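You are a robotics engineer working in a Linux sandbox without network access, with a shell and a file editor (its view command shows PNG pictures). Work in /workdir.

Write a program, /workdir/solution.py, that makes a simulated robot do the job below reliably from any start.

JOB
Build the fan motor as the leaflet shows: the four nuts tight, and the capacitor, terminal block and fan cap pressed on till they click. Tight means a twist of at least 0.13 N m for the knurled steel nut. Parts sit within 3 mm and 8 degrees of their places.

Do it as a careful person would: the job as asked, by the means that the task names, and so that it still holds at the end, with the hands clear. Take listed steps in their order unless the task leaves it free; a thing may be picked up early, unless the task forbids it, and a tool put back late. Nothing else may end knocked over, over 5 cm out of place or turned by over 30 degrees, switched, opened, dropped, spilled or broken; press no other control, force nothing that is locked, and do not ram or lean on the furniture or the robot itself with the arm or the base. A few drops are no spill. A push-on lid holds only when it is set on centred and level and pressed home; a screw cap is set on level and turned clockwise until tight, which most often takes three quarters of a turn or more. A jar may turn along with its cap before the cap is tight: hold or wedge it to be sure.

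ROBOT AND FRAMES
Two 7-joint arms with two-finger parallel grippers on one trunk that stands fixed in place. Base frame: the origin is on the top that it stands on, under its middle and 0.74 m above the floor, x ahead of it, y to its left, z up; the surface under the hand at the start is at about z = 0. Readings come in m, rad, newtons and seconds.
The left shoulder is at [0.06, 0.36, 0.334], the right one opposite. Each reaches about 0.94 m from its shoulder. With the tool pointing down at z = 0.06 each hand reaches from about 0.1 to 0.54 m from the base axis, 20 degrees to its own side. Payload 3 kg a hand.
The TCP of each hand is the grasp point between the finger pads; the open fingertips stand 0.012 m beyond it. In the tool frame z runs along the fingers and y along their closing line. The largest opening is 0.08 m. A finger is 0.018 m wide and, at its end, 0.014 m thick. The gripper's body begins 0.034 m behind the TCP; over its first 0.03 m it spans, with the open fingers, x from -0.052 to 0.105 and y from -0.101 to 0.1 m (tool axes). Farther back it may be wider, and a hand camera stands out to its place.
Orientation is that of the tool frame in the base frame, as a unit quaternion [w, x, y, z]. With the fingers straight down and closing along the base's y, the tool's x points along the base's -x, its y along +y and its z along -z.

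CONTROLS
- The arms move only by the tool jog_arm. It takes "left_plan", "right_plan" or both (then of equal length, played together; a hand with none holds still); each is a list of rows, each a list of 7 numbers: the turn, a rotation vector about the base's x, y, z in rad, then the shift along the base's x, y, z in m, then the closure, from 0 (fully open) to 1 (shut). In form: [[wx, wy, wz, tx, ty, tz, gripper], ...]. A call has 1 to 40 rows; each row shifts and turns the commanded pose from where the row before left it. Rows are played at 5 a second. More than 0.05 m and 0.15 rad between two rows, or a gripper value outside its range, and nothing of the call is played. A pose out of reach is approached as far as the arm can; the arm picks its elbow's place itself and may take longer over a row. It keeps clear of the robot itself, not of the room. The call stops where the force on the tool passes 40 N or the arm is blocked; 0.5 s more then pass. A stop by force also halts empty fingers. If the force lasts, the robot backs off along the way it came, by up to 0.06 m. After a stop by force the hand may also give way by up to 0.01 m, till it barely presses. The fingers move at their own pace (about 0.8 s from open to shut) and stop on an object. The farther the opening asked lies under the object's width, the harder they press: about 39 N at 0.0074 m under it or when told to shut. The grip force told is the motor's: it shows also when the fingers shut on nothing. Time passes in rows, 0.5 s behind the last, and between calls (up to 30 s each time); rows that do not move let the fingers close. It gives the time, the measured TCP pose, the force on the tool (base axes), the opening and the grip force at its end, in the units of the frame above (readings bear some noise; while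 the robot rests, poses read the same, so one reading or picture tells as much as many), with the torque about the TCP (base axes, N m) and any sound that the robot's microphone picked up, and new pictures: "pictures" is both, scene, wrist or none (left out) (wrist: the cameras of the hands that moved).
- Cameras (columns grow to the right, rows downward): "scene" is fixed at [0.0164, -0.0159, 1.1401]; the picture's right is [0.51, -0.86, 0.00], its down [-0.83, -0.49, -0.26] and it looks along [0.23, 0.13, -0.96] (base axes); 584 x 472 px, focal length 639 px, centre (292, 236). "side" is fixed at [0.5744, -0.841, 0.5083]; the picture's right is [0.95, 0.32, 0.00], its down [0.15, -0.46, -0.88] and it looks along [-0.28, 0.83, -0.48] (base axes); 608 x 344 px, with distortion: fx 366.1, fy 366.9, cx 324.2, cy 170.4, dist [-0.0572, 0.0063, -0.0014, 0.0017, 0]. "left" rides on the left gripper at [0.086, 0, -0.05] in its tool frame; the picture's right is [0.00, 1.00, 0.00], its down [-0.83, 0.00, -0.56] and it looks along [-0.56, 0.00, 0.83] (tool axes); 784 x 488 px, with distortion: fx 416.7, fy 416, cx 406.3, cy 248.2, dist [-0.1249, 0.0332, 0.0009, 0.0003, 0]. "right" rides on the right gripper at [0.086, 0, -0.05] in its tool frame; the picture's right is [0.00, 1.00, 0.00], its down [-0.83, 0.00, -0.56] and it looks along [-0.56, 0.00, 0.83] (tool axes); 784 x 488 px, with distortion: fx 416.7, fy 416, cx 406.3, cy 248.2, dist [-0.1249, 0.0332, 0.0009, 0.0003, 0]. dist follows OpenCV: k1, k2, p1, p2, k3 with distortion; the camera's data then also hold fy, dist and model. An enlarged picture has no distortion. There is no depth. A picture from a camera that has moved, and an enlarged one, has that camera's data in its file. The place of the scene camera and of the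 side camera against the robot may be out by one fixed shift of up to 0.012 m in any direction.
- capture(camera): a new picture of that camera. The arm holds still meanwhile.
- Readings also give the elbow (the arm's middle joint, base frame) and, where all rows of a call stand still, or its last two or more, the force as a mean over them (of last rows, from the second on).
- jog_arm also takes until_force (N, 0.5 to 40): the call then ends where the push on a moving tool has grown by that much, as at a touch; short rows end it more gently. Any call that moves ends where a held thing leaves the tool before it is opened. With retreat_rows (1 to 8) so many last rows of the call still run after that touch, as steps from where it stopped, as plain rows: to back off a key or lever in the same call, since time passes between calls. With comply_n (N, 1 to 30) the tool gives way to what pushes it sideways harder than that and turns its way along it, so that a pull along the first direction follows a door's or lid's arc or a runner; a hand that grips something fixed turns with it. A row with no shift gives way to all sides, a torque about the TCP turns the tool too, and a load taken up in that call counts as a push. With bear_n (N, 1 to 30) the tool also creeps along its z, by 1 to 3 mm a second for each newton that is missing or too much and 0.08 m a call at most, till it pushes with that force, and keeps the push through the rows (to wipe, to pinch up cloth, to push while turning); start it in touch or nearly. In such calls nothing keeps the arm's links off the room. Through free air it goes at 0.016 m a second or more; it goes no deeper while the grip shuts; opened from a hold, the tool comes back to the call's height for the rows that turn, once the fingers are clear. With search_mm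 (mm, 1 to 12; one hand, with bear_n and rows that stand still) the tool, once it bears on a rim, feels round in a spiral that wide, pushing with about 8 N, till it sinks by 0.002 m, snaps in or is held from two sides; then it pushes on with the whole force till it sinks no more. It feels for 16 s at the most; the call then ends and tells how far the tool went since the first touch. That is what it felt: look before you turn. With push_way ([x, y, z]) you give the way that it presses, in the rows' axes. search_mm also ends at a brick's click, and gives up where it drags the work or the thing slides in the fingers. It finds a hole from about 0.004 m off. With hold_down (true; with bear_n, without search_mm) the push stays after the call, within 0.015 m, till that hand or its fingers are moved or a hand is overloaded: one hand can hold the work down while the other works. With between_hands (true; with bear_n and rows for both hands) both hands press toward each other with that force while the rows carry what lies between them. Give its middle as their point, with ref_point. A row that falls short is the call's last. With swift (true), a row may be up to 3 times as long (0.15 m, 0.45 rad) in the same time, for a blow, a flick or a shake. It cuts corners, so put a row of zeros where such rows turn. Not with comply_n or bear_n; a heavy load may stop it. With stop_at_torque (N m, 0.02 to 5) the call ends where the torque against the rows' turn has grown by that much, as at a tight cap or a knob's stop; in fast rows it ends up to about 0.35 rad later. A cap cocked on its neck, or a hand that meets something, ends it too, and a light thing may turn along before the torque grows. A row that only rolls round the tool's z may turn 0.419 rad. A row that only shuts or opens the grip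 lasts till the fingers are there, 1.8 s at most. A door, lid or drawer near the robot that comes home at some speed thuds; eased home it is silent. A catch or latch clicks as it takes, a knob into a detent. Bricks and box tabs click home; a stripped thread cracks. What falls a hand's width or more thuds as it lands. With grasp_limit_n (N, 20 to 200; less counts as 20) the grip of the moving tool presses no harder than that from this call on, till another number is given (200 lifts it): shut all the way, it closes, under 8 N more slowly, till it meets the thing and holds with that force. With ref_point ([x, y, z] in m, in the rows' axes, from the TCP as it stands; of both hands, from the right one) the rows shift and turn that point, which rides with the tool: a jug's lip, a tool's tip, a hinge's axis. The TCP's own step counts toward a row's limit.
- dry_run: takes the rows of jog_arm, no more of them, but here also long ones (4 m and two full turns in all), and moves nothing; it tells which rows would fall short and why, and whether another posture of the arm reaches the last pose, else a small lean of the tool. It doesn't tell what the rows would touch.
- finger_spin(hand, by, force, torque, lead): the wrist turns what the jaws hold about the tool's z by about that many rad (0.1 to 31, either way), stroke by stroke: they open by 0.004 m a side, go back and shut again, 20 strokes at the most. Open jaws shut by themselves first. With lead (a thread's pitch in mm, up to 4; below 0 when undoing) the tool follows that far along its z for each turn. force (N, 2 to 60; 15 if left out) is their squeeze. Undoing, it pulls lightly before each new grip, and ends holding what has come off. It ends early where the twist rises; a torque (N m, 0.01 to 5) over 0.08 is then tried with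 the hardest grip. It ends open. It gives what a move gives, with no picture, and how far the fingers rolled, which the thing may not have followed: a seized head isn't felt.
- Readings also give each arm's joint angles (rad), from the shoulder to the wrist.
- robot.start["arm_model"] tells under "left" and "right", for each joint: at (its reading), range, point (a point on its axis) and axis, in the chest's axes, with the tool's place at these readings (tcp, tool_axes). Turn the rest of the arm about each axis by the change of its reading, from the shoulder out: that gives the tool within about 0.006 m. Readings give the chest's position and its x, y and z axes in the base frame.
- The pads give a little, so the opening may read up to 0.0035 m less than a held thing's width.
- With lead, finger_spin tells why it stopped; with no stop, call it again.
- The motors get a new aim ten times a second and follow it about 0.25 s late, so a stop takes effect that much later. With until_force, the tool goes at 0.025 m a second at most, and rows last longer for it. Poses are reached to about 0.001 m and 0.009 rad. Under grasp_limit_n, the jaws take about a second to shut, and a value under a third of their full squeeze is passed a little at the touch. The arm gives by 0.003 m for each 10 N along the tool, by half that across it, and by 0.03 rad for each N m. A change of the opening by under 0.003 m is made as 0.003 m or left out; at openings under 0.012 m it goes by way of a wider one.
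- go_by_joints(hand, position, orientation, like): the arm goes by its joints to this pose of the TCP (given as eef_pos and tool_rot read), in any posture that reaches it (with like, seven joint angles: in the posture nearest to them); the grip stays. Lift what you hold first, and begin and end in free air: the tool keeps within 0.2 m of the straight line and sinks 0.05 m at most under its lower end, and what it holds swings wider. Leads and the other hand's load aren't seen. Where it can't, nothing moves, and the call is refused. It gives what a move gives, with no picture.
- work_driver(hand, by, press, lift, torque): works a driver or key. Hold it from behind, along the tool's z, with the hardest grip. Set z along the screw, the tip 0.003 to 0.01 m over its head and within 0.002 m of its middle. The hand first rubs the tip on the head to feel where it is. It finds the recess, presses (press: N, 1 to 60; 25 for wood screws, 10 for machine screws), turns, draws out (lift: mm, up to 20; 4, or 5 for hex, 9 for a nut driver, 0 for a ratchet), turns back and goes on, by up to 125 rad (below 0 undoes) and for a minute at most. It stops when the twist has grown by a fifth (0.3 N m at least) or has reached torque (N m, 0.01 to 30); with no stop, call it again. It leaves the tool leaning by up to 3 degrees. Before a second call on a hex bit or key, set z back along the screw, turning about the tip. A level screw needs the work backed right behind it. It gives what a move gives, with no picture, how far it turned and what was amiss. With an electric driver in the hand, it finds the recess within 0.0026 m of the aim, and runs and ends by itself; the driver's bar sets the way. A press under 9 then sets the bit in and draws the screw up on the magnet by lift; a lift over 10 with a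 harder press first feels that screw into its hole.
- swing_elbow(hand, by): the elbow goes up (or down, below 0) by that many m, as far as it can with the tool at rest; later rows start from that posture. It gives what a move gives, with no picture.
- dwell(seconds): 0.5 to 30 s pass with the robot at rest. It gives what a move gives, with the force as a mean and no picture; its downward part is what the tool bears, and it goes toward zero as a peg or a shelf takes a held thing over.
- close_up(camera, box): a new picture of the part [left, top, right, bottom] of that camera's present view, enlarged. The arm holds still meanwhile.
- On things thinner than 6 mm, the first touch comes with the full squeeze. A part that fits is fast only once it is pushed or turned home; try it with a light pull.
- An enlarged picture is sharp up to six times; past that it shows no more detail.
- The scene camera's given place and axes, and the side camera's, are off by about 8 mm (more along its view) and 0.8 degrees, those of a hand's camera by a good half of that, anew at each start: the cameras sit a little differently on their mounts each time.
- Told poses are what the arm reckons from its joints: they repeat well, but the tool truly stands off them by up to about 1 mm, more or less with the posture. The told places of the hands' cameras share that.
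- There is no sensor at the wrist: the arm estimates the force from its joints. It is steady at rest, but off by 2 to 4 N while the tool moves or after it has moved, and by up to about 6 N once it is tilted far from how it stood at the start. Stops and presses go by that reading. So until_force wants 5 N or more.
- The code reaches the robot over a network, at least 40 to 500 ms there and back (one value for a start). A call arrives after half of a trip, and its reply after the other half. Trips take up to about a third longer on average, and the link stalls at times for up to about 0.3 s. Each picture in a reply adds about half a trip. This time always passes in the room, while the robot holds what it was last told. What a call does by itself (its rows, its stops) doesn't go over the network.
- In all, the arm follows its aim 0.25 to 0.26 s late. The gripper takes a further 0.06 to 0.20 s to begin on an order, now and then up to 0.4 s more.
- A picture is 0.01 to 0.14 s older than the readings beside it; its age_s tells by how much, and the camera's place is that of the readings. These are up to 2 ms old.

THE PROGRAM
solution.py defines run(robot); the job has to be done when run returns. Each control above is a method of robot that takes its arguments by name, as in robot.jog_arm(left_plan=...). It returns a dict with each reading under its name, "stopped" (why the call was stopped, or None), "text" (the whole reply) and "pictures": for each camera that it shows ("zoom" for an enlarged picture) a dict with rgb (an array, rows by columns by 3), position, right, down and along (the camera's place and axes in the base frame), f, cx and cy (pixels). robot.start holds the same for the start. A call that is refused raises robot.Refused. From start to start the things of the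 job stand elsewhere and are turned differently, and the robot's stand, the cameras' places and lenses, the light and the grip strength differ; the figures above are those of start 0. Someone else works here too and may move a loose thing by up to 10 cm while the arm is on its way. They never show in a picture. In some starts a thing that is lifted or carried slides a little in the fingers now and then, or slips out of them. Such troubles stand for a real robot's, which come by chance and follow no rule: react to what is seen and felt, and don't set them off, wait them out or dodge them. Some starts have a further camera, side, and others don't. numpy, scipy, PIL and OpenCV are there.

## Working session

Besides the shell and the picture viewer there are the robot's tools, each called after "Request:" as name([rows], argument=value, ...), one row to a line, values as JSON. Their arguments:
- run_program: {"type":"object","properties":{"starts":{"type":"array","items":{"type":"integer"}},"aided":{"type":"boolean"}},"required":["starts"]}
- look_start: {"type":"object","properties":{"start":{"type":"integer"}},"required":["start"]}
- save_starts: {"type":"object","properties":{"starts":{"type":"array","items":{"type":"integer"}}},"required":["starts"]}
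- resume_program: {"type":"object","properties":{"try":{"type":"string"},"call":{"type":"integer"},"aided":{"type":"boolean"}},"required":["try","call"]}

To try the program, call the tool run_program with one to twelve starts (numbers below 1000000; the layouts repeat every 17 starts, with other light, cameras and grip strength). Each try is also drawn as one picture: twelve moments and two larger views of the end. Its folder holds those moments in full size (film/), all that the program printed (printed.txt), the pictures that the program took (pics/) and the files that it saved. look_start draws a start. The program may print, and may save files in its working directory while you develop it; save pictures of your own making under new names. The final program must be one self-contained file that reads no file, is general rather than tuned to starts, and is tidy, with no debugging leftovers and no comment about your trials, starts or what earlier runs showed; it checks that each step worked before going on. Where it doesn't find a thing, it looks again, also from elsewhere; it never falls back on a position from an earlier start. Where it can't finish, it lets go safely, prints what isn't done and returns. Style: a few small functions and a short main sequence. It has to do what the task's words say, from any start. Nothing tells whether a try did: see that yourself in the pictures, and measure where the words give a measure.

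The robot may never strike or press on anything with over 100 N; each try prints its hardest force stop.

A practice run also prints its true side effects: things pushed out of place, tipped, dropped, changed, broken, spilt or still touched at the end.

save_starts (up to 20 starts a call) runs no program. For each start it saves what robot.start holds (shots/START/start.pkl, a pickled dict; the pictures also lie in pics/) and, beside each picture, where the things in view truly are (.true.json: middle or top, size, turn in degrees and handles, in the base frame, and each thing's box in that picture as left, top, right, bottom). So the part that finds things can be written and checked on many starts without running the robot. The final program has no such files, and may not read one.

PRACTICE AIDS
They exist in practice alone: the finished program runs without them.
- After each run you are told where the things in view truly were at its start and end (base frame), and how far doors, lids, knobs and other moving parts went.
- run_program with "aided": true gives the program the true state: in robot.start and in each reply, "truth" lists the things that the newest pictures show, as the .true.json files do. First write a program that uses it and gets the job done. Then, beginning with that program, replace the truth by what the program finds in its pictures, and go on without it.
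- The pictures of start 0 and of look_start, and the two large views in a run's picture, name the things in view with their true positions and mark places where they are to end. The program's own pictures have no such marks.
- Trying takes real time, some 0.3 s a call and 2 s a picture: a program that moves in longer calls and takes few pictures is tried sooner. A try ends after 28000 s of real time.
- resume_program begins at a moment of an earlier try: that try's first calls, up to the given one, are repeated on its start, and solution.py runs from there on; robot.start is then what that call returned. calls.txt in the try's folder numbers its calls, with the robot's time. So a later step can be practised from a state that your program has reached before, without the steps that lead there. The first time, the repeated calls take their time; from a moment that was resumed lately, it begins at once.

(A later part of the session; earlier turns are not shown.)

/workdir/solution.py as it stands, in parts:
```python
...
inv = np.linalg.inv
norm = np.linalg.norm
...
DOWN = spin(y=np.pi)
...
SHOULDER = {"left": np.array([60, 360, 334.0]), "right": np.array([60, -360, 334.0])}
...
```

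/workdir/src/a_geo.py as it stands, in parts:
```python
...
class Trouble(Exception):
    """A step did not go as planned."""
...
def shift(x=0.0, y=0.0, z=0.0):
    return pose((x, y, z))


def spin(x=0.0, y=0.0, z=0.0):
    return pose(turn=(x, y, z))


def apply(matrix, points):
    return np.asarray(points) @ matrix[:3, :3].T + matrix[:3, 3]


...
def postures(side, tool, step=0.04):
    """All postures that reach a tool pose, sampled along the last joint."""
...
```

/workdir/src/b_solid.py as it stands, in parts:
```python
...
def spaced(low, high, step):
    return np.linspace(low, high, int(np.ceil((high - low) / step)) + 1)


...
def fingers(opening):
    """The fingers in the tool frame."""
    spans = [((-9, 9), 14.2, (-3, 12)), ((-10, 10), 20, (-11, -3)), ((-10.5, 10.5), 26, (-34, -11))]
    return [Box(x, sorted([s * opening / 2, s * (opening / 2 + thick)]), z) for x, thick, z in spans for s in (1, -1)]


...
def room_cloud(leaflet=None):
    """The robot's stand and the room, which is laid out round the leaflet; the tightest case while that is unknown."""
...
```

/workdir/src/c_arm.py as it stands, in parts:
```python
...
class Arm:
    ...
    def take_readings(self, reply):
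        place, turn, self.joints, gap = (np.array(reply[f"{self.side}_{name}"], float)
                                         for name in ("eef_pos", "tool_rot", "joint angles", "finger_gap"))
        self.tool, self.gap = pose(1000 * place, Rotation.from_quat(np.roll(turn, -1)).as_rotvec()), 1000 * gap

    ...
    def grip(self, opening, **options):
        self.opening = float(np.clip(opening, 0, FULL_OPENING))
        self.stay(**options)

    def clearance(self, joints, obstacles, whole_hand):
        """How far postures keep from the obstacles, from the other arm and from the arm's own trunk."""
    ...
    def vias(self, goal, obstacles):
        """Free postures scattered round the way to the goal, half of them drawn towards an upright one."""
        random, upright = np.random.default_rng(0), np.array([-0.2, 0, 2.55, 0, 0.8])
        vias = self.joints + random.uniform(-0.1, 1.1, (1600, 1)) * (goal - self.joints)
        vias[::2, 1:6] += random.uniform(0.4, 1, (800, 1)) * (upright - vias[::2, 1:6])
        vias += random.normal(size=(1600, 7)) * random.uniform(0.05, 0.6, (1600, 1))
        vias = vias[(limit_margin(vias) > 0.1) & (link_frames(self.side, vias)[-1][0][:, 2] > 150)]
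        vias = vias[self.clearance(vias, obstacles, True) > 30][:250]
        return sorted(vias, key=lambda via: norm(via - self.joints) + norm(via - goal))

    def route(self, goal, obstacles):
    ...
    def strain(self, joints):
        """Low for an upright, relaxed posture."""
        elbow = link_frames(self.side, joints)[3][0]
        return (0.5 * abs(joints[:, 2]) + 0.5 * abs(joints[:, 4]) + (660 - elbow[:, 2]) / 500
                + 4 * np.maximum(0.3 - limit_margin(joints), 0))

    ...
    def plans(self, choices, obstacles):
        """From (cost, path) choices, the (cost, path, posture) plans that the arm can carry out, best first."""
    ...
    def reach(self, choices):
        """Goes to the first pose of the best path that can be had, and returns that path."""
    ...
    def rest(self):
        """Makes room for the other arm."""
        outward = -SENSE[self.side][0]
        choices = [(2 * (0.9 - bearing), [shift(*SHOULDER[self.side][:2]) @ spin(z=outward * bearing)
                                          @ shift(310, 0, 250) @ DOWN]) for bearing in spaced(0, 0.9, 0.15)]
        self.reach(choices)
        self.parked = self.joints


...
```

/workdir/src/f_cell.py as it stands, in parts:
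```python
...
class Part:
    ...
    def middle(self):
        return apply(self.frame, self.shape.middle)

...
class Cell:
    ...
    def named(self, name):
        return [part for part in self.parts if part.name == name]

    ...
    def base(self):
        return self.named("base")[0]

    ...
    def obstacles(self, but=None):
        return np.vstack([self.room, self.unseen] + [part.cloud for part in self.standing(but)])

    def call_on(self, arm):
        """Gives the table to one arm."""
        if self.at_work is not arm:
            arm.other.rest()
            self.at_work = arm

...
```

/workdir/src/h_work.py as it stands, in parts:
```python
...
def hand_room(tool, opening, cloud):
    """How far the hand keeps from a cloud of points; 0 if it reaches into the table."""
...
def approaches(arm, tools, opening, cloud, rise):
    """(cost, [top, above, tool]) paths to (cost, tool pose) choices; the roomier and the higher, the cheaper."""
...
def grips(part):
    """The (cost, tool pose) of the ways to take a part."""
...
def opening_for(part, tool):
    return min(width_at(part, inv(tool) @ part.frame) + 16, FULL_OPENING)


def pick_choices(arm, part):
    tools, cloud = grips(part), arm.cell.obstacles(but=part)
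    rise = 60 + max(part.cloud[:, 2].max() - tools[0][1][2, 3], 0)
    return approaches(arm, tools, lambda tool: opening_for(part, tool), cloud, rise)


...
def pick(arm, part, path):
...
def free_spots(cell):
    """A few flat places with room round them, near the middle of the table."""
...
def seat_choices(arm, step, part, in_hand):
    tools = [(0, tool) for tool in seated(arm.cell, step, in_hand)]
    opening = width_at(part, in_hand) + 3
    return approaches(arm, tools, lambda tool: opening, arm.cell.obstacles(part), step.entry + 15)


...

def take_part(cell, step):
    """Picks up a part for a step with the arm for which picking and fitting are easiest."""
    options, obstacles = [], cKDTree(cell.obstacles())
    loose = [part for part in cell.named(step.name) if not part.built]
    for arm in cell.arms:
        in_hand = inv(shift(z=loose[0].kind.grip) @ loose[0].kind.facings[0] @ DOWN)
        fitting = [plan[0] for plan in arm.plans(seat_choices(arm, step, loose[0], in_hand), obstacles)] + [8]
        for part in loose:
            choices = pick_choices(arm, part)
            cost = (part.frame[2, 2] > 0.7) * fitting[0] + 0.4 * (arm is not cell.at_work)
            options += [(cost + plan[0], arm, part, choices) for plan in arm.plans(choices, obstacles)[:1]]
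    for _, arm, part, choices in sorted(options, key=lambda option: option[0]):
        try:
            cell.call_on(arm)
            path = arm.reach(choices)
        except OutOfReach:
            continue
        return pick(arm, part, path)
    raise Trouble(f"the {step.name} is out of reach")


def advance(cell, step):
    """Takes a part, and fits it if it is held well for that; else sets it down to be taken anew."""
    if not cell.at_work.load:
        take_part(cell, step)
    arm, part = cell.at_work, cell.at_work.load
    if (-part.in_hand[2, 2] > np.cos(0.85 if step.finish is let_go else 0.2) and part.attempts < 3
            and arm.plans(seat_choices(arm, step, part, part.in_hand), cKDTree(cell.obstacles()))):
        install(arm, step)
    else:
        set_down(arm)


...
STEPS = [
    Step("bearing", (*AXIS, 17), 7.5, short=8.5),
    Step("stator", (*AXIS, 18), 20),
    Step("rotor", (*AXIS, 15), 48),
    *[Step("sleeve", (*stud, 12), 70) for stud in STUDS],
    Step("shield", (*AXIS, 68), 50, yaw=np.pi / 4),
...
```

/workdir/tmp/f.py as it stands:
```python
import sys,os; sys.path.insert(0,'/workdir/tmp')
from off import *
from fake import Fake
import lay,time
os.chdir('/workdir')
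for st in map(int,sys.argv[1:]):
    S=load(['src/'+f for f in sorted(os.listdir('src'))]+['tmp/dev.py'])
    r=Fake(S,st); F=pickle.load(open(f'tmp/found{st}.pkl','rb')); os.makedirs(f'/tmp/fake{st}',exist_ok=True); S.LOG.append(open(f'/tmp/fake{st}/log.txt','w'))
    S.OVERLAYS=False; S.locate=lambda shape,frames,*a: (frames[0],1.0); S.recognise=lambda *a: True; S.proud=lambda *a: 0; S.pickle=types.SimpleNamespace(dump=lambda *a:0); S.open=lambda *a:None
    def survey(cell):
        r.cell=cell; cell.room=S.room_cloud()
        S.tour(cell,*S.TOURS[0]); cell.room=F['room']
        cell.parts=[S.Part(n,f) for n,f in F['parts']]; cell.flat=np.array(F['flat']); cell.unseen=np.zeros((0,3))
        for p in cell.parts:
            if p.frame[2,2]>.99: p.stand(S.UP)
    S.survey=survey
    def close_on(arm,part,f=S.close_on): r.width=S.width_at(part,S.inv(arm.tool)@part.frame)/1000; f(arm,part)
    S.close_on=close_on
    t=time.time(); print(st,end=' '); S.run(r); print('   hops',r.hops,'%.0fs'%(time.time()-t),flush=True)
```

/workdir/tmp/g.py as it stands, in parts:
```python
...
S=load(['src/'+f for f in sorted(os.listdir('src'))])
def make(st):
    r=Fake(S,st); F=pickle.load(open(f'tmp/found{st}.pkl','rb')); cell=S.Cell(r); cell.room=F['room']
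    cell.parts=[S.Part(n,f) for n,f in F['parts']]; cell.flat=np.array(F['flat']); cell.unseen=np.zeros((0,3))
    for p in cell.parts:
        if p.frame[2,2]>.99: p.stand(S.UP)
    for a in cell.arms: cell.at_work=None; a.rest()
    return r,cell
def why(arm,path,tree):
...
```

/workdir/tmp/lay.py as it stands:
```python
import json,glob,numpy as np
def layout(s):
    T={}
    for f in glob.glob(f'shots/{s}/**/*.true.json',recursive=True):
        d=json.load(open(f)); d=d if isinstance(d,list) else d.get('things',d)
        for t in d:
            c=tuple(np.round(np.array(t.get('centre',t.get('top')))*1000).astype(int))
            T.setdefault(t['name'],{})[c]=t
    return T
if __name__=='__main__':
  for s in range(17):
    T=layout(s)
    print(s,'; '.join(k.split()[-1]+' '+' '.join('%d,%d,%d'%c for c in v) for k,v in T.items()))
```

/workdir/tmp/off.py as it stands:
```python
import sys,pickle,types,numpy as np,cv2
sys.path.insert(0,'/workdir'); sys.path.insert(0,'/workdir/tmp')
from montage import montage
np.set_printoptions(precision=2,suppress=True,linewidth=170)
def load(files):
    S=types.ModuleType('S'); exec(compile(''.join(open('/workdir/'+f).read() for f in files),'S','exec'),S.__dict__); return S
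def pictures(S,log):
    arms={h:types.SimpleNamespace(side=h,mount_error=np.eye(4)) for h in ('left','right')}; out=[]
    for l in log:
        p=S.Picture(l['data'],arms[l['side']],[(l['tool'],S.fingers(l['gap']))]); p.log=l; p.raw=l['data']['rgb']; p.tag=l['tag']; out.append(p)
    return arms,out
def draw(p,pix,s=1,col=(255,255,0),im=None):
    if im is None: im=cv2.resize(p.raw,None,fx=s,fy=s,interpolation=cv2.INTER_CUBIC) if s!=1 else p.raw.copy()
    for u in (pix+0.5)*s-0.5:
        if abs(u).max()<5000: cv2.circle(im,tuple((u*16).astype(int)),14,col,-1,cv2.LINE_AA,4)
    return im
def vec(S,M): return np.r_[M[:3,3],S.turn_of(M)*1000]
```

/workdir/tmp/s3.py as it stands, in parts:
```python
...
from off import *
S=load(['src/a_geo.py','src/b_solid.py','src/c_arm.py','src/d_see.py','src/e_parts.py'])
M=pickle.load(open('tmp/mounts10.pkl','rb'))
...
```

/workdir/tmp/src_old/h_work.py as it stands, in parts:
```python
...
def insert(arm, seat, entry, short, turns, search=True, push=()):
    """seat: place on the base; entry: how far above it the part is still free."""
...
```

```bash
cd /workdir && cat > tmp/g2.py <<'EOF'
import sys; sys.path.insert(0,'/workdir/tmp')
from g import *
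np.set_printoptions(precision=2,suppress=True,linewidth=200)
st=int(sys.argv[1]); r,cell=make(st); tree=S.cKDTree(cell.obstacles())
for p in cell.parts:
    if p.name in sys.argv[2:]:
        print(p.name,p.middle,p.frame[:3,2], 'low',p.cloud[:,2].min())
        cloud=cell.obstacles(but=p)
        for cost,tool in S.grips(p):
            if cost<1:
                op=S.opening_for(p,tool)
                print(' cost',cost,tool[:3,3],tool[:3,2],tool[:3,0],'op',op,'room',S.hand_room(tool,op,cloud), 'lowest',[S.apply(tool,b.corners)[:,2].min().round(1) for b in S.fingers(op)[::2]+S.HAND])
                for a in cell.arms:
                    ch=S.approaches(a,[(cost,tool)],lambda t:op,cloud,60)
                    print('   ',a.side,[(round(c[0],1),why(a,c[1],tree)) for c in ch], [round(x[0],1) for x in a.plans(ch,tree)])
EOF
export OMP_NUM_THREADS=1; (python3 tmp/g2.py 15 block capacitor > /tmp/o1.txt &  python3 tmp/g2.py 3 block capacitor > /tmp/o2.txt; wait); cat /tmp/o1.txt /tmp/o2.txt; grep -n "def grips" -A28 tmp/src_old/h_work.py
```

```text
block [259.67 -23.54   6.32] [ 0.69  0.73 -0.03] low -1.3918647540031257
 cost 0 [264.73 -18.19  16.79] [-0.36 -0.38 -0.85] [ 0.59  0.62 -0.52] op 42.4180863693153 room -2.310432691468151 lowest [np.float64(1.9), np.float64(14.1), np.float64(20.7), np.float64(34.3), np.float64(45.8), np.float64(61.5), np.float64(64.8), np.float64(8.8), np.float64(6.6), np.float64(35.7)]
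    left [] []
    right [] []
capacitor [ 403.11 -241.54   18.72] [ 0.46 -0.89 -0.01] low 5.971545459089235
 cost 0 [ 409.32 -253.59   23.06] [-0.23  0.45 -0.86] [ 0.39 -0.77 -0.51] op 40.99999943814187 room -19.904004476822394 lowest [np.float64(8.1), np.float64(20.6), np.float64(27.2), np.float64(41.2), np.float64(52.9), np.float64(68.9), np.float64(71.1), np.float64(16.9), np.float64(14.9), np.float64(43.5)]
    left [] []
    right [] []
block [184.59  51.46   7.2 ] [-0.91  0.42 -0.01] low -0.35673700293992017
 cost 0 [178.08  54.45  16.91] [ 0.46 -0.21 -0.86] [-0.78  0.36 -0.51] op 42.4383522804813 room -19.242440247070505 lowest [np.float64(2.0), np.float64(14.4), np.float64(21.1), np.float64(35.1), np.float64(46.8), np.float64(62.7), np.float64(65.0), np.float64(10.7), np.float64(8.8), np.float64(37.4)]
    left [] []
    right [] []
capacitor [322.24 -54.8   17.47] [ 0.73  0.68 -0.02] low 4.4989913543457885
 cost 0 [332.16 -45.5   21.66] [-0.38 -0.35 -0.86] [ 0.62  0.59 -0.52] op 40.999999578586106 room 6.28641600154832 lowest [np.float64(6.7), np.float64(19.1), np.float64(25.6), np.float64(39.4), np.float64(51.0), np.float64(66.8), np.float64(69.7), np.float64(14.4), np.float64(12.3), np.float64(41.1)]
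    left [(np.float64(1.0), 'ok'), (np.float64(1.6), 'ok'), (np.float64(1.5), 'ok'), (np.float64(2.1), 'ok'), (np.float64(2.0), 'ok'), (np.float64(2.6), 'ok'), (np.float64(2.3), 'ok'), (np.float64(2.9), 'ok')] [np.float64(2.0), np.float64(2.5), np.float64(2.6), np.float64(3.0)]
    right [(np.float64(1.0), 'ok'), (np.float64(1.6), 'ok'), (np.float64(1.5), 'ok'), (np.float64(2.1), 'ok'), (np.float64(2.0), 'ok'), (np.float64(2.6), 'ok'), (np.float64(2.3), 'ok'), (np.float64(2.9), 'ok')] [np.float64(1.5), np.float64(2.0), np.float64(2.2), np.float64(2.5)]
96:    def grips():
97-        if lying:
98-            return [lying_grip(part, LEAN)]
99-        return [part.frame @ shift(z=height) @ facing @ DOWN for facing in facings]
100-
101-    rise = max(part.shape.height - height, 0) + 45
102-    arm, (top, above, _) = reach_with_either(cell, part.middle, lambda arm: approaches(arm, grips(), opening, cell.obstacles(part), rise)); log('top',arm.side,vec(top),arm.joints)
103-    pictures = [look(arm, part.middle, part.shape.radius + 10)]
104-    part.frame, score = locate(part.shape, [shift(*part.middle) @ t @ shift(*-part.middle) @ part.frame for t in SWEEPS.get(part.kind, [np.eye(4)])], pictures, 10, (3, 3, 3, 0.05, 0.05, 0.1))
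105-    log("high", part.kind, score, vec(part.frame)); overlay(pictures[-1],[(part.shape,part.frame)])
106-    above = shift(z=rise) @ nearest(grips(), arm.tool)
107-    arm.move(above)
108-    pictures.append(look(arm, part.middle, part.shape.radius + 5))
109-    part.frame, score = locate(part.shape, [part.frame], pictures, 5, (2, 2, 2, 0.1, 0.1, 0.1))
110-    log("low", part.kind, score, vec(part.frame)); overlay(pictures[-1],[(part.shape,part.frame)])
111-    grip, arm.opening = nearest(grips(), arm.tool), opening
112-    stopped = arm.slide(grip, 8, until_force=8)
113-    log("down", stopped, vec(inv(grip) @ arm.tool), arm.force)
114-    arm.grip(0, grasp_limit_n=40)
115-    log("grip", arm.gap, vec(inv(grip) @ arm.tool), arm.force)
116-    part.in_hand, arm.load = inv(arm.tool) @ part.frame, part
117-    picture = look(arm, part.middle, part.shape.radius + 3)
118-    part.in_hand = inv(arm.tool) @ part.frame
119-    part.in_hand[1, 3] = check_load(arm, picture)[1, 3]
120-    arm.move(above, 10)
121-    check_load(arm)
122-    arm.move(top)
123-    return arm
124-
```

```bash
cd /workdir && export OMP_NUM_THREADS=1; (timeout 560 python3 tmp/f.py 5 12 0 > /tmp/o1.txt 2>&1 &  timeout 560 python3 tmp/f.py 7 15 9 > /tmp/o2.txt 2>&1; wait); cat /tmp/o1.txt /tmp/o2.txt
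```

```text
5 The fan motor is built.
calls 505 cpu 239 | 
   hops 95 287s
12 The fan motor is built.
calls 497 cpu 456 | 
   hops 101 228s
7 Stopped: the block could not be brought to its place. Not fitted: block, capacitor, fan, cap.
While standing clear: out of the left arm's reach.
calls 599 cpu 304 | 597: the block could not be brought to its place
   hops 96 356s
```

```bash
cd /workdir && grep -E "STEP|PICK|SET|set down|TROUBLE|INSTALL" /tmp/fake7/log.txt | cut -c1-260 | tail -60;  grep -E "STEP|PICK|SET|set down|TROUBLE" /tmp/fake5/log.txt | cut -c1-200
```

```text
[241 0s cpu163]   set down [207.17 -78.76   4.5 ] [ 0. -0.  1.]
[242 0s cpu184] PICK left nut [207.17 -78.76   4.5 ] top [207.17 -78.76 210.  ] tool [ 207.17  -78.76   15.5  3034.55 -813.1    -0.  ] [ 1.22 -0.06  0.03  2.5   0.    0.71 -2.42]
[250 0s cpu185] INSTALL left nut (-1, 34, 73)
[265 0s cpu186] STEP 11 nut
[267 0s cpu202] PICK left nut [ 275.31 -368.63   12.24] top [ 310.88 -348.1   210.  ] tool [ 271.55 -370.8    25.6  2905.38  778.54 -513.7 ] [ 0.64  0.91  0.78  1.3  -0.28  1.07 -1.32]
[275 0s cpu202] SET left
[284 0s cpu204]   set down [207.17 -78.76   4.5 ] [-0.  0.  1.]
[285 0s cpu219] PICK left nut [207.17 -78.76   4.5 ] top [207.17 -78.76 210.  ] tool [  207.17   -78.76    15.5  -3034.55   813.1     -0.  ] [ 1.22 -0.06  0.03  2.5   0.    0.71 -2.42]
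[293 0s cpu220] INSTALL left nut (-69, 34, 73)
[308 0s cpu220] STEP 12 nut
[312 0s cpu232] PICK right nut [ 271.35 -454.47   14.13] top [ 343.   -495.84  210.  ] tool [  270.79  -454.15    28.12  -661.11 -2467.43  -204.51] [-0.46 -0.14 -0.    2.54  0.03  1.34  0.04]
[320 0s cpu232] SET right
[329 0s cpu233]   set down [205.56 -74.67   4.5 ] [-0. -0.  1.]
[334 0s cpu243] PICK left nut [205.56 -74.67   4.5 ] top [205.56 -74.67 210.  ] tool [ 205.56  -74.67   15.5  1570.8  2720.7    -0.  ] [ 1.24 -0.08  0.01  2.51  0.    0.71  0.2 ]
[342 0s cpu244] INSTALL left nut (-1, -34, 73)
[357 0s cpu244] STEP 13 block
[359 0s cpu246] PICK left block [  93.61 -151.45    7.55] top [  92.24 -150.11  210.  ] tool [   93.52  -151.36    17.12  2902.96 -1187.47    19.51] [ 0.14  0.32  1.38  2.32 -0.46  0.8  -2.08]
[367 0s cpu246] SET left
[376 0s cpu248]   set down [205.  -75.    5.4] [-0.  1. -0.]
[377 0s cpu251] PICK left block [205.  -75.    5.4] top [205. -75. 210.] tool [ 205.    -75.     17.      0.   3141.59    0.  ] [ 1.14 -0.08  0.11  2.51  0.01  0.71  1.24]
[385 0s cpu251] SET left
[393 0s cpu253]   set down [205.  -75.    5.4] [-0.  1.  0.]
[394 0s cpu255] PICK left block [205.  -75.    5.4] top [205. -75. 210.] tool [  205.     -75.      17.      -0.   -3141.59    -0.  ] [ 1.14 -0.08  0.11  2.51  0.01  0.71  1.24]
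[402 0s cpu256] SET left
[410 0s cpu258]   set down [205.  -75.    5.4] [-0.  1.  0.]
[411 0s cpu260] PICK left block [205.  -75.    5.4] top [205. -75. 210.] tool [  205.     -75.      17.      -0.   -3141.59    -0.  ] [ 1.14 -0.08  0.11  2.51  0.01  0.71  1.24]
[419 0s cpu260] SET left
[427 0s cpu263]   set down [205.  -75.    5.4] [-0.  1.  0.]
[428 0s cpu265] PICK left block [205.  -75.    5.4] top [205. -75. 210.] tool [  205.     -75.      17.       0.   -3141.59    -0.  ] [ 1.14 -0.08  0.11  2.51  0.01  0.71  1.24]
[436 0s cpu265] SET left
[444 0s cpu267]   set down [205.  -75.    5.4] [-0.  1.  0.]
[445 0s cpu269] PICK left block [205.  -75.    5.4] top [205. -75. 210.] tool [  205.     -75.      17.       0.   -3141.59    -0.  ] [ 1.14 -0.08  0.11  2.51  0.01  0.71  1.24]
[453 0s cpu269] SET left
[461 0s cpu271]   set down [205.  -75.    5.4] [-0.  1.  0.]
[462 0s cpu273] PICK left block [205.  -75.    5.4] top [205. -75. 210.] tool [  205.     -75.      17.      -0.   -3141.59    -0.  ] [ 1.14 -0.08  0.11  2.51  0.01  0.71  1.24]
[470 0s cpu273] SET left
[478 0s cpu275]   set down [205.  -75.    5.4] [-0.  1.  0.]
[479 0s cpu277] PICK left block [205.  -75.    5.4] top [205. -75. 210.] tool [  205.     -75.      17.      -0.   -3141.59    -0.  ] [ 1.14 -0.08  0.11  2.51  0.01  0.71  1.24]
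[487 0s cpu277] SET left
[495 0s cpu279]   set down [205.  -75.    5.4] [-0.  1.  0.]
[496 0s cpu281] PICK left block [205.  -75.    5.4] top [205. -75. 210.] tool [  205.     -75.      17.      -0.   -3141.59    -0.  ] [ 1.14 -0.08  0.11  2.51  0.01  0.71  1.24]
[504 0s cpu281] SET left
[512 0s cpu283]   set down [205.  -75.    5.4] [-0.  1.  0.]
[513 0s cpu285] PICK left block [205.  -75.    5.4] top [205. -75. 210.] tool [  205.     -75.      17.      -0.   -3141.59    -0.  ] [ 1.14 -0.08  0.11  2.51  0.01  0.71  1.24]
[521 0s cpu285] SET left
[529 0s cpu287]   set down [205.  -75.    5.4] [-0.  1.  0.]
[530 0s cpu289] PICK left block [205.  -75.    5.4] top [205. -75. 210.] tool [  205.     -75.      17.       0.   -3141.59    -0.  ] [ 1.14 -0.08  0.11  2.51  0.01  0.71  1.24]
[538 0s cpu289] SET left
[546 0s cpu292]   set down [205.  -75.    5.4] [-0.  1.  0.]
[547 0s cpu294] PICK left block [205.  -75.    5.4] top [205. -75. 210.] tool [  205.     -75.      17.      -0.   -3141.59    -0.  ] [ 1.14 -0.08  0.11  2.51  0.01  0.71  1.24]
[555 0s cpu294] SET left
[563 0s cpu296]   set down [205.  -75.    5.4] [-0.  1.  0.]
[564 0s cpu298] PICK left block [205.  -75.    5.4] top [205. -75. 210.] tool [  205.     -75.      17.      -0.   -3141.59    -0.  ] [ 1.14 -0.08  0.11  2.51  0.01  0.71  1.24]
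[572 0s cpu298] SET left
[580 0s cpu300]   set down [205.  -75.    5.4] [-0.  1.  0.]
[581 0s cpu302] PICK left block [205.  -75.    5.4] top [205. -75. 210.] tool [  205.     -75.      17.      -0.   -3141.59    -0.  ] [ 1.14 -0.08  0.11  2.51  0.01  0.71  1.24]
[589 0s cpu302] SET left
[597 0s cpu303]   set down [205.  -75.    5.4] [-0.  1.  0.]
[597 0s cpu303] TROUBLE the block could not be brought to its place in <module> run run build
[599 0s cpu304] TROUBLE out of the left arm's reach in run run stand_clear rest reach
[16 0s cpu4] TROUBLE out of the left arm's reach in view call_on rest reach
[16 0s cpu4] TROUBLE out of the left arm's reach in view call_on rest reach
[16 0s cpu5] TROUBLE out of the left arm's reach in view call_on rest reach
[16 0s cpu6] TROUBLE out of the left arm's reach in view call_on rest reach
[16 0s cpu6] STEP 0 bearing
[17 0s cpu17] PICK left bearing [294.32 213.28  15.53] top [333.83 213.28 210.  ] tool [  289.98   213.28    29.89    -0.   -2791.59    -0.  ] [ 0.42 -0.35  0.    2.74  0.16  1.07  0.32]
[25 0s cpu18] SET left
[34 0s cpu20]   set down [ 239.34 -225.      1.5 ] [-0.  0.  1.]
[36 0s cpu33] PICK left bearing [ 239.34 -225.      1.5 ] top [ 239.34 -225.    210.  ] tool [  239.34  -225.      13.5   -410.06 -3114.72    -0.  ] [ 1.25  0.33  0.03  1.96 -0.01  0.86  1.02]
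[54 0s cpu35] STEP 1 stator
[55 0s cpu40] PICK left stator [411.31  80.39  24.06] top [411.31  80.39 210.  ] tool [ 411.31   80.39   39.06  410.   3114.72    0.  ] [ 0.75 -0.1  -0.08  2.54 -0.01  0.7   0.42]
[73 0s cpu42] STEP 2 rotor
[74 0s cpu47] PICK left rotor [411.82 273.37  56.35] top [411.82 273.37 210.  ] tool [  411.82   273.37    79.85   813.12 -3034.54     0.  ] [ 0.23 -0.36  0.01  2.81  0.01  0.7   0.76]
[92 0s cpu48] STEP 3 sleeve
[96 0s cpu67] PICK right sleeve [212.18 168.17  33.34] top [212.18 168.17 210.  ] tool [  212.18   168.17    61.34 -2221.45  2221.43     0.  ] [ 1.29  0.16  0.    2.2  -0.    0.78 -0.28]
[114 0s cpu69] STEP 4 sleeve
[115 0s cpu81] PICK right sleeve [214.95 227.62  33.66] top [214.95 227.62 175.  ] tool [  214.95   227.62    61.66 -2720.7   1570.79     0.  ] [ 1.31  0.37  0.    1.99 -0.    0.78 -0.78]
[133 0s cpu82] STEP 5 sleeve
[135 0s cpu90] PICK right sleeve [218.14 287.55  33.28] top [218.14 287.55 121.28] tool [  218.14   287.55    61.28 -2902.45  1202.23    -0.  ] [ 0.6   0.86  0.87  1.7  -0.78  0.96 -0.58]
[154 0s cpu91] STEP 6 sleeve
[157 0s cpu96] PICK left sleeve [221.2  347.59  33.2 ] top [312.07 347.59 210.  ] tool [  223.53   347.59    64.01     0.   -2341.59     0.  ] [ 0.03 -0.16  0.    2.61  0.02  1.5   0.02]
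[177 0s cpu98] STEP 7 shield
[179 0s cpu100] PICK left shield [404.22 -66.65   7.35] top [404.22 -66.65 210.  ] tool [  404.22   -66.65    17.85  -277.73 -3129.29     0.  ] [ 0.86  0.16  0.03  2.2  -0.01  0.78  0.72]
[197 0s cpu101] STEP 8 bearing
[198 0s cpu111] PICK left bearing [298.5  293.25  15.52] top [368.74 252.71 210.  ] tool [  297.94   293.58    30.51  -661.15 -2467.42  -204.52] [ 0.37 -0.11  0.01  2.5  -0.08  1.34 -0.1 ]
[216 0s cpu113] STEP 9 nut
[217 0s cpu137] PICK left nut [ 198.85 -110.67    6.1 ] top [ 198.85 -110.67  210.  ] tool [ 198.85 -110.67   17.1  3141.59    0.01   -0.  ] [ 1.48  0.01 -0.2   2.4   0.    0.73 -1.86]
[240 0s cpu141] STEP 10 nut
[242 0s cpu157] PICK left nut [198.56   2.1    5.96] top [198.56   2.1  210.  ] tool [  198.56     2.1     16.96   813.12 -3034.54    -0.  ] [ 1.19 -0.29  0.02  2.74  0.01  0.69  1.72]
[265 0s cpu159] STEP 11 nut
[267 0s cpu170] PICK left nut [ 352.87 -326.78   11.76] top [ 352.87 -326.78  140.  ] tool [ 352.87 -326.78   22.76  812.78 3034.63   -0.  ] [ 1.17  0.84 -0.01  1.3   0.01  1.    0.64]
[291 0s cpu172] STEP 12 nut
[293 0s cpu177] PICK left nut [ 214.49 -361.41   18.59] top [ 283.49 -321.57  210.  ] tool [  213.92  -361.74    32.58   661.21 -2467.41   204.54] [ 0.46  0.85  0.88  1.56 -0.03  0.91  1.66]
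[301 0s cpu177] SET left
[310 0s cpu181]   set down [146.77  43.98   5.06] [0. 0. 1.]
[311 0s cpu188] PICK left nut [146.77  43.98   5.06] top [146.77  43.98 210.  ] tool [ 146.77   43.98   16.06 2902.45 1202.24    0.  ] [ 1.22 -0.49  0.09  2.91  0.06  0.72 -1.1 ]
[334 0s cpu189] STEP 13 block
[335 0s cpu191] PICK left block [109.3  -91.97   7.63] top [ 134.28 -136.01  210.  ] tool [  110.66   -94.37    17.23 -2536.07  1476.98   443.23] [ 1.41  0.2  -0.03  2.1   0.12  1.17 -2.88]
[343 0s cpu191] SET left
[352 0s cpu194]   set down [ 232.58 -211.4     5.4 ] [ 0.  1. -0.]
[356 0s cpu197] PICK left block [ 232.58 -211.4     5.4 ] top [ 190.97 -139.35  210.  ] tool [ 229.05 -205.29   17.   1334.52 2311.46 -355.01] [ 0.15  0.04  1.05  2.54 -1.05  0.13  1.16]
[364 0s cpu197] SET left
[375 0s cpu202]   set down [ 225.61 -204.58    8.64] [0. 0. 1.]
[377 0s cpu204] PICK left block [ 225.61 -204.58    8.64] top [ 225.61 -204.58  210.  ] tool [ 225.61 -204.58   20.69 2720.7  1570.8     0.  ] [ 1.25  0.27  0.04  2.05 -0.01  0.82 -0.8 ]
[399 0s cpu205] STEP 14 capacitor
[400 0s cpu209] PICK left capacitor [ 103.46 -171.47   11.07] top [ 136.81 -135.64  210.  ] tool [ 105.37 -169.42   17.   2717.57 1182.81 -480.49] [-0.26  0.3   1.6   2.51 -0.01  0.44 -1.  ]
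[408 0s cpu209] SET left
[417 0s cpu211]   set down [ 233.6  -212.42   10.5 ] [-1.  0.  0.]
[419 0s cpu214] PICK left capacitor [ 233.6  -212.42   10.5 ] top [ 308.26 -255.53  210.  ] tool [  245.29  -219.17    17.   -2814.48   754.14   748.71] [ 1.07  0.79  0.04  1.18  0.25  1.62 -2.6 ]
[427 0s cpu214] SET left
[436 0s cpu216]   set down [ 229.37 -213.25   22.5 ] [0. 0. 1.]
[438 0s cpu224] PICK left capacitor [ 229.37 -213.25   22.5 ] top [ 229.37 -213.25  210.  ] tool [  229.37  -213.25    44.    -410.05 -3114.72     0.  ] [ 1.29  0.29 -0.01  2.02  0.    0.84  1.02]
[457 0s cpu225] STEP 15 fan
[460 0s cpu229] PICK right fan [ 362.45 -465.29    7.29] top [ 362.45 -465.29  210.  ] tool [ 362.45 -465.29   22.29  506.47 3100.5    -0.  ] [-0.35 -0.52  0.02  2.93  0.01  0.73 -0.02]
[479 0s cpu230] STEP 16 cap
[483 0s cpu237] PICK left cap [ 351.66 -192.63   15.76] top [ 351.66 -192.63  210.  ] tool [ 351.66 -192.63   26.76 1201.71 2902.67   -0.  ] [ 1.09  0.36 -0.    1.9   0.    0.87  0.3 ]
```

```bash
cd /workdir && cat > tmp/g3.py <<'EOF'
import sys; sys.path.insert(0,'/workdir/tmp')
from g import *
import cProfile,pstats
np.set_printoptions(precision=2,suppress=True,linewidth=200)
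st=int(sys.argv[1]); r,cell=make(st); tree=S.cKDTree(cell.obstacles())
print('base',cell.base.middle, 'wall', cell.room[:,1].max())
L=cell.arms[0]
for room in (cell.room,S.room_cloud()):
  tree=S.cKDTree(room)
  for b in (-.45,-.3,-.15,0,.15,.3):
    out=[]
    for yaw in (-1.5,-.8,0,.8,1.5):
        T=S.shift(*S.SHOULDER['left'][:2])@S.spin(z=b)@S.shift(310,0,250)@S.spin(z=yaw)@S.DOWN
        j=S.postures('left',T,.02); j=j[np.argsort(L.strain(j))[:48:2]]
        out.append(L.clearance(j,tree,True).max().round())
    print(b,out)
p=cell.named('nut')[0]
pr=cProfile.Profile(); pr.enable()
for a in cell.arms:
    ch=S.pick_choices(a,p); a.plans(ch,tree)
pr.disable(); pstats.Stats(pr).sort_stats('cumtime').print_stats(14)
EOF
export OMP_NUM_THREADS=1; python3 tmp/g3.py 7
```

```text
base [366.61 -97.74  41.17] wall 493.4143627421537
-0.45 [np.float64(-31.0), np.float64(-31.0), np.float64(-31.0), np.float64(-31.0), np.float64(49.0)]
-0.3 [np.float64(-15.0), np.float64(-15.0), np.float64(-15.0), np.float64(-15.0), np.float64(100.0)]
-0.15 [np.float64(-0.0), np.float64(-0.0), np.float64(-0.0), np.float64(-0.0), np.float64(103.0)]
0 [np.float64(19.0), np.float64(19.0), np.float64(19.0), np.float64(19.0), np.float64(36.0)]
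0.15 [np.float64(-17.0), np.float64(-10.0), np.float64(-21.0), np.float64(-10.0), np.float64(-10.0)]
0.3 [np.float64(-40.0), np.float64(-40.0), np.float64(-40.0), np.float64(-40.0), np.float64(-40.0)]
-0.45 [np.float64(-34.0), np.float64(-34.0), np.float64(-34.0), np.float64(-34.0), np.float64(49.0)]
-0.3 [np.float64(-20.0), np.float64(-20.0), np.float64(-20.0), np.float64(-20.0), np.float64(60.0)]
-0.15 [np.float64(-3.0), np.float64(-3.0), np.float64(-3.0), np.float64(-3.0), np.float64(55.0)]
0 [np.float64(15.0), np.float64(15.0), np.float64(15.0), np.float64(15.0), np.float64(36.0)]
0.15 [np.float64(-24.0), np.float64(-10.0), np.float64(-24.0), np.float64(-9.0), np.float64(-9.0)]
0.3 [np.float64(-40.0), np.float64(-40.0), np.float64(-40.0), np.float64(-40.0), np.float64(-40.0)]
         1702898 function calls (1702079 primitive calls) in 3.820 seconds

   Ordered by: cumulative time
   List reduced from 186 to 14 due to restriction <14>

   ncalls  tottime  percall  cumtime  percall filename:lineno(function)
        2    0.002    0.001    2.532    1.266 S:416(plans)
      352    0.020    0.000    2.529    0.007 S:400(postures_for)
      562    0.582    0.001    1.597    0.003 S:330(clearance)
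        2    0.000    0.000    1.288    0.644 S:1214(pick_choices)
        2    0.103    0.051    1.282    0.641 S:1147(approaches)
      277    0.116    0.000    1.039    0.004 S:124(follow)
     1124    0.228    0.000    0.551    0.000 S:231(ball_gaps)
    31106    0.488    0.000    0.488    0.000 {method 'reduce' of 'numpy.ufunc' objects}
     2696    0.151    0.000    0.427    0.000 S:84(link_frames)
     1124    0.198    0.000    0.415    0.000 S:224(ball_places)
 1018/199    0.003    0.000    0.382    0.002 {built-in method builtins.min}
      364    0.003    0.000    0.381    0.001 S:1155(<genexpr>)
      520    0.154    0.000    0.360    0.001 S:99(postures)
```

```bash
cd /workdir && python3 - <<'EOF'
import re
p='src/c_arm.py'; s=open(p).read()
s=s.replace("""        vias = vias[self.clearance(vias, obstacles, True) > 30][:250]
        return sorted(vias, key=lambda via: norm(via - self.joints) + norm(via - goal))
""","""        gaps = self.clearance(vias, obstacles, True)
        costs = norm(vias - self.joints, axis=1) + norm(vias - goal, axis=1) + np.maximum(30 - gaps, 0) / 8
        return sorted_by(costs[gaps > 14][:300], vias[gaps > 14][:300])
""".replace("sorted_by(costs[gaps > 14][:300], vias[gaps > 14][:300])","vias[gaps > 14][costs[gaps > 14][:300].argsort()]"))
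s=s.replace("""        choices = [(2 * (0.9 - bearing), [shift(*SHOULDER[self.side][:2]) @ spin(z=outward * bearing)
                                          @ shift(310, 0, 250) @ DOWN]) for bearing in spaced(0, 0.9, 0.15)]
""","""        choices = [(2 * (0.9 - bearing) + out / 200, [shift(*SHOULDER[self.side][:2]) @ spin(z=outward * bearing)
                                                      @ shift(out, 0, 250) @ DOWN])
                   for bearing in spaced(-0.15, 0.9, 0.15) for out in (310, 390)]
""")
open(p,'w').write(s)
EOF
grep -n "forth\[-1\] is back" src/c_arm.py
cat > tmp/g4.py <<'EOF'
import sys; sys.path.insert(0,'/workdir/tmp')
from g import *
import time
np.set_printoptions(precision=2,suppress=True,linewidth=200)
st=int(sys.argv[1]); r,cell=make(st); tree=S.cKDTree(cell.obstacles())
L=cell.arms[0]
for room in (cell.room,S.room_cloud()):
  cell.room=room
  for q in ([1.14,-0.08,0.11,2.51,0.01,0.71,1.24],[0.14,0.32,1.38,2.32,-0.46,0.8,-2.08],[0.64,0.91,0.78,1.3,-0.28,1.07,-1.32],[1.22,-0.49,0.09,2.91,0.06,0.72,-1.1]):
    r.q['left']=np.array(q); L.take_readings(r.out()); t=time.time(); h=r.hops
    try: L.rest(); print(L.tool[:3,3],L.joints,r.hops-h,time.time()-t)
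    except S.Trouble as e: print(e)
EOF
export OMP_NUM_THREADS=1; python3 tmp/g4.py 7
```

```text
124:            if forth[-1] is back[-1]:
[449.93 352.69 250.  ] [ 0.02 -0.36 -0.    2.68 -0.    0.82  0.  ] 2 0.25278449058532715
[449.93 352.69 250.  ] [ 0.02 -0.36 -0.    2.68 -0.    0.82  0.  ] 2 0.07979178428649902
[449.93 352.69 250.  ] [ 0.02 -0.36 -0.    2.68 -0.    0.82  0.  ] 3 0.20444607734680176
[449.93 352.69 250.  ] [ 0.02 -0.36 -0.    2.68 -0.    0.82  0.  ] 2 0.08223557472229004
[449.93 352.69 250.  ] [ 0.02 -0.36 -0.    2.68 -0.    0.82  0.  ] 2 0.20737457275390625
[449.93 352.69 250.  ] [ 0.02 -0.36 -0.    2.68 -0.    0.82  0.  ] 2 0.09170389175415039
[449.93 352.69 250.  ] [ 0.02 -0.36 -0.    2.68 -0.    0.82  0.  ] 3 0.2603020668029785
[449.93 352.69 250.  ] [ 0.02 -0.36 -0.    2.68 -0.    0.82  0.  ] 2 0.08753395080566406
```

```bash
cd /workdir && python3 - <<'EOF'
p='src/h_work.py'; s=open(p).read()
s=s.replace("""def pick_choices(arm, part):
    tools, cloud = grips(part), arm.cell.obstacles(but=part)
""","""def pick_choices(arm, part, plain):
    tools, cloud = [grip for grip in grips(part) if not (plain and grip[0])], arm.cell.obstacles(but=part)
""")
old=s[s.index("def take_part"):s.index("def advance")]
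new='''def pick_options(cell, step, plain):
    """(cost, arm, part, paths) of the ways to pick up a part for a step, counting in how well the arm can fit it."""
    options, obstacles = [], cKDTree(cell.obstacles())
    loose = [part for part in cell.named(step.name) if not part.built]
    for arm in cell.arms:
        in_hand = inv(shift(z=loose[0].kind.grip) @ loose[0].kind.facings[0] @ DOWN)
        fitting = [plan[0] for plan in arm.plans(seat_choices(arm, step, loose[0], in_hand), obstacles)] + [8]
        for part in loose:
            choices = pick_choices(arm, part, plain)
            cost = (part.frame[2, 2] > 0.7) * fitting[0] + 0.4 * (arm is not cell.at_work)
            options += [(cost + plan[0], arm, part, choices) for plan in arm.plans(choices, obstacles)[:1]
                        if not plain or plan[0] < 5]
    return sorted(options, key=lambda option: option[0])


def take_part(cell, step):
    """Picks up a part for a step, with a plain grip if that is easy."""
    for plain in (True, False):
        for _, arm, part, choices in pick_options(cell, step, plain):
            try:
                cell.call_on(arm)
                path = arm.reach(choices)
            except OutOfReach:
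                continue
            return pick(arm, part, path)
    raise Trouble(f"the {step.name} is out of reach")


'''
s=s.replace(old,new)
open(p,'w').write(s)
p='tmp/f.py'; s=open(p).read()
s=s.replace("    S.survey=survey\n","""        K=int(os.environ.get('FROM',0))
        for step in S.STEPS[:K]:
            p=[p for p in cell.named(step.name) if not p.built][0]; p.frame=cell.base.frame@step.seat; p.built=True; cell.done.append(step)
    S.survey=survey
    S.build=lambda cell,step,b=S.build: step in cell.done or (len(cell.done)<int(os.environ.get('TO',99)) and b(cell,step))
""")
open(p,'w').write(s)
EOF
sed -i 's/S.pick_choices(a,p)/S.pick_choices(a,p,False)/' tmp/g.py
export OMP_NUM_THREADS=1; FROM=13 TO=15 timeout 500 python3 tmp/f.py 7;  grep -E "STEP|PICK|SET|set down|TROUBLE" /tmp/fake7/log.txt | cut -c1-200 | head -40
```

```text
7 Stopped: the block could not be brought to its place. Not fitted: block, capacitor, fan, cap.
calls 273 cpu 66 | 269: the block could not be brought to its place
   hops 52 67s
[27 0s cpu3] STEP 13 block
[31 0s cpu5] PICK left block [  93.61 -151.45    7.55] top [  92.24 -150.11  210.  ] tool [   93.52  -151.36    17.12  2902.96 -1187.47    19.51] [ 0.14  0.32  1.38  2.32 -0.46  0.8  -2.08]
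[39 0s cpu5] SET left
[48 0s cpu7]   set down [205.  -75.    5.4] [-0.  1. -0.]
[49 0s cpu10] PICK left block [205.  -75.    5.4] top [205. -75. 210.] tool [ 205.    -75.     17.      0.   3141.59    0.  ] [ 1.14 -0.08  0.11  2.51  0.01  0.71  1.24]
[57 0s cpu10] SET left
[65 0s cpu12]   set down [205.  -75.    5.4] [-0.  1.  0.]
[66 0s cpu14] PICK left block [205.  -75.    5.4] top [205. -75. 210.] tool [  205.     -75.      17.      -0.   -3141.59    -0.  ] [ 1.14 -0.08  0.11  2.51  0.01  0.71  1.24]
[74 0s cpu14] SET left
[82 0s cpu16]   set down [205.  -75.    5.4] [-0.  1.  0.]
[83 0s cpu19] PICK left block [205.  -75.    5.4] top [205. -75. 210.] tool [  205.     -75.      17.      -0.   -3141.59    -0.  ] [ 1.14 -0.08  0.11  2.51  0.01  0.71  1.24]
[91 0s cpu19] SET left
[99 0s cpu21]   set down [205.  -75.    5.4] [-0.  1.  0.]
[100 0s cpu23] PICK left block [205.  -75.    5.4] top [205. -75. 210.] tool [  205.     -75.      17.       0.   -3141.59    -0.  ] [ 1.14 -0.08  0.11  2.51  0.01  0.71  1.24]
[108 0s cpu23] SET left
[116 0s cpu25]   set down [205.  -75.    5.4] [-0.  1.  0.]
[117 0s cpu27] PICK left block [205.  -75.    5.4] top [205. -75. 210.] tool [  205.     -75.      17.       0.   -3141.59    -0.  ] [ 1.14 -0.08  0.11  2.51  0.01  0.71  1.24]
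[125 0s cpu27] SET left
[133 0s cpu30]   set down [205.  -75.    5.4] [-0.  1.  0.]
[134 0s cpu32] PICK left block [205.  -75.    5.4] top [205. -75. 210.] tool [  205.     -75.      17.      -0.   -3141.59    -0.  ] [ 1.14 -0.08  0.11  2.51  0.01  0.71  1.24]
[142 0s cpu32] SET left
[150 0s cpu34]   set down [205.  -75.    5.4] [-0.  1.  0.]
[151 0s cpu36] PICK left block [205.  -75.    5.4] top [205. -75. 210.] tool [  205.     -75.      17.      -0.   -3141.59    -0.  ] [ 1.14 -0.08  0.11  2.51  0.01  0.71  1.24]
[159 0s cpu36] SET left
[167 0s cpu38]   set down [205.  -75.    5.4] [-0.  1.  0.]
[168 0s cpu40] PICK left block [205.  -75.    5.4] top [205. -75. 210.] tool [  205.     -75.      17.      -0.   -3141.59    -0.  ] [ 1.14 -0.08  0.11  2.51  0.01  0.71  1.24]
[176 0s cpu41] SET left
[184 0s cpu43]   set down [205.  -75.    5.4] [-0.  1.  0.]
[185 0s cpu45] PICK left block [205.  -75.    5.4] top [205. -75. 210.] tool [  205.     -75.      17.      -0.   -3141.59    -0.  ] [ 1.14 -0.08  0.11  2.51  0.01  0.71  1.24]
[193 0s cpu45] SET left
[201 0s cpu47]   set down [205.  -75.    5.4] [-0.  1.  0.]
[202 0s cpu50] PICK left block [205.  -75.    5.4] top [205. -75. 210.] tool [  205.     -75.      17.       0.   -3141.59    -0.  ] [ 1.14 -0.08  0.11  2.51  0.01  0.71  1.24]
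[210 0s cpu50] SET left
[218 0s cpu52]   set down [205.  -75.    5.4] [-0.  1.  0.]
[219 0s cpu54] PICK left block [205.  -75.    5.4] top [205. -75. 210.] tool [  205.     -75.      17.      -0.   -3141.59    -0.  ] [ 1.14 -0.08  0.11  2.51  0.01  0.71  1.24]
[227 0s cpu54] SET left
[235 0s cpu56]   set down [205.  -75.    5.4] [-0.  1.  0.]
[236 0s cpu59] PICK left block [205.  -75.    5.4] top [205. -75. 210.] tool [  205.     -75.      17.      -0.   -3141.59    -0.  ] [ 1.14 -0.08  0.11  2.51  0.01  0.71  1.24]
[244 0s cpu59] SET left
[252 0s cpu61]   set down [205.  -75.    5.4] [-0.  1.  0.]
```

```bash
cd /workdir && cat > tmp/g5.py <<'EOF'
import sys; sys.path.insert(0,'/workdir/tmp')
from g import *
np.set_printoptions(precision=2,suppress=True,linewidth=200)
r,cell=make(7)
for step in S.STEPS[:13]:
    p=[p for p in cell.named(step.name) if not p.built][0]; p.frame=cell.base.frame@step.seat; p.built=True; cell.done.append(step)
print([(p.name,p.middle.round()) for p in cell.parts if not p.built], S.free_spots(cell))
p=cell.named('block')[0]; tree=S.cKDTree(cell.obstacles()); print(p.frame)
p.frame=S.shift(205,-85,5.4)@S.spin(x=-np.pi/2); print(p.middle,p.frame)
cloud=cell.obstacles(but=p)
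for cost,tool in S.grips(p):
    if cost<1:
        op=S.opening_for(p,tool)
        print(' cost',cost,tool[:3,3],tool[:3,2],tool[:3,0],'op',op,'room',S.hand_room(tool,op,cloud), 'lowest',[S.apply(tool,b.corners)[:,2].min().round(1) for b in S.fingers(op)[::2]+S.HAND])
        for a in cell.arms:
            ch=S.approaches(a,[(cost,tool)],lambda t:op,cloud,60)
            print('   ',a.side,[(round(c[0],1),why(a,c[1],tree)) for c in ch], [round(x[0],1) for x in a.plans(ch,tree)])
EOF
export OMP_NUM_THREADS=1; python3 tmp/g5.py
```

```text
[('fan', array([ 231., -576.,    8.])), ('stand', array([440.,  70.,  17.])), ('cap', array([ 175., -378.,   19.])), ('block', array([  94., -151.,    8.])), ('capacitor', array([ 128., -495.,   15.]))] [array([205, -75,   3]), array([190, 120,   3]), array([265, -30,   3]), array([ 205, -165,    3])]
[[   0.7    -0.01    0.71   86.51]
 [   0.71    0.01   -0.7  -144.48]
 [  -0.      1.      0.01    7.42]
 [   0.      0.      0.      1.  ]]
[205.   -75.05   5.4 ] [[  1.    0.    0.  205. ]
 [  0.    0.    1.  -85. ]
 [  0.   -1.    0.    5.4]
 [  0.    0.    0.    1. ]]
 cost 0 [205. -68.  17.] [ 0.   -0.5  -0.87] [ 0.    0.87 -0.5 ] op 42.400000000000006 room 15.999999999999986 lowest [np.float64(2.1), np.float64(14.6), np.float64(21.3), np.float64(35.6), np.float64(47.5), np.float64(63.6), np.float64(65.1), np.float64(12.1), np.float64(10.3), np.float64(38.6)]
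    left [(np.float64(0.4), 'follow'), (np.float64(1.0), 'topclear'), (np.float64(0.9), 'follow'), (np.float64(1.5), 'ok'), (np.float64(1.4), 'ok'), (np.float64(2.0), 'follow'), (np.float64(1.7), 'ok'), (np.float64(2.4), 'follow')] [np.float64(3.3), np.float64(3.5), np.float64(3.5)]
    right [(np.float64(0.4), 'ok'), (np.float64(1.0), 'ok'), (np.float64(0.9), 'ok'), (np.float64(1.5), 'ok'), (np.float64(1.4), 'ok'), (np.float64(2.0), 'ok'), (np.float64(1.7), 'ok'), (np.float64(2.4), 'ok')] [np.float64(1.2), np.float64(1.6), np.float64(1.7), np.float64(2.1)]
```

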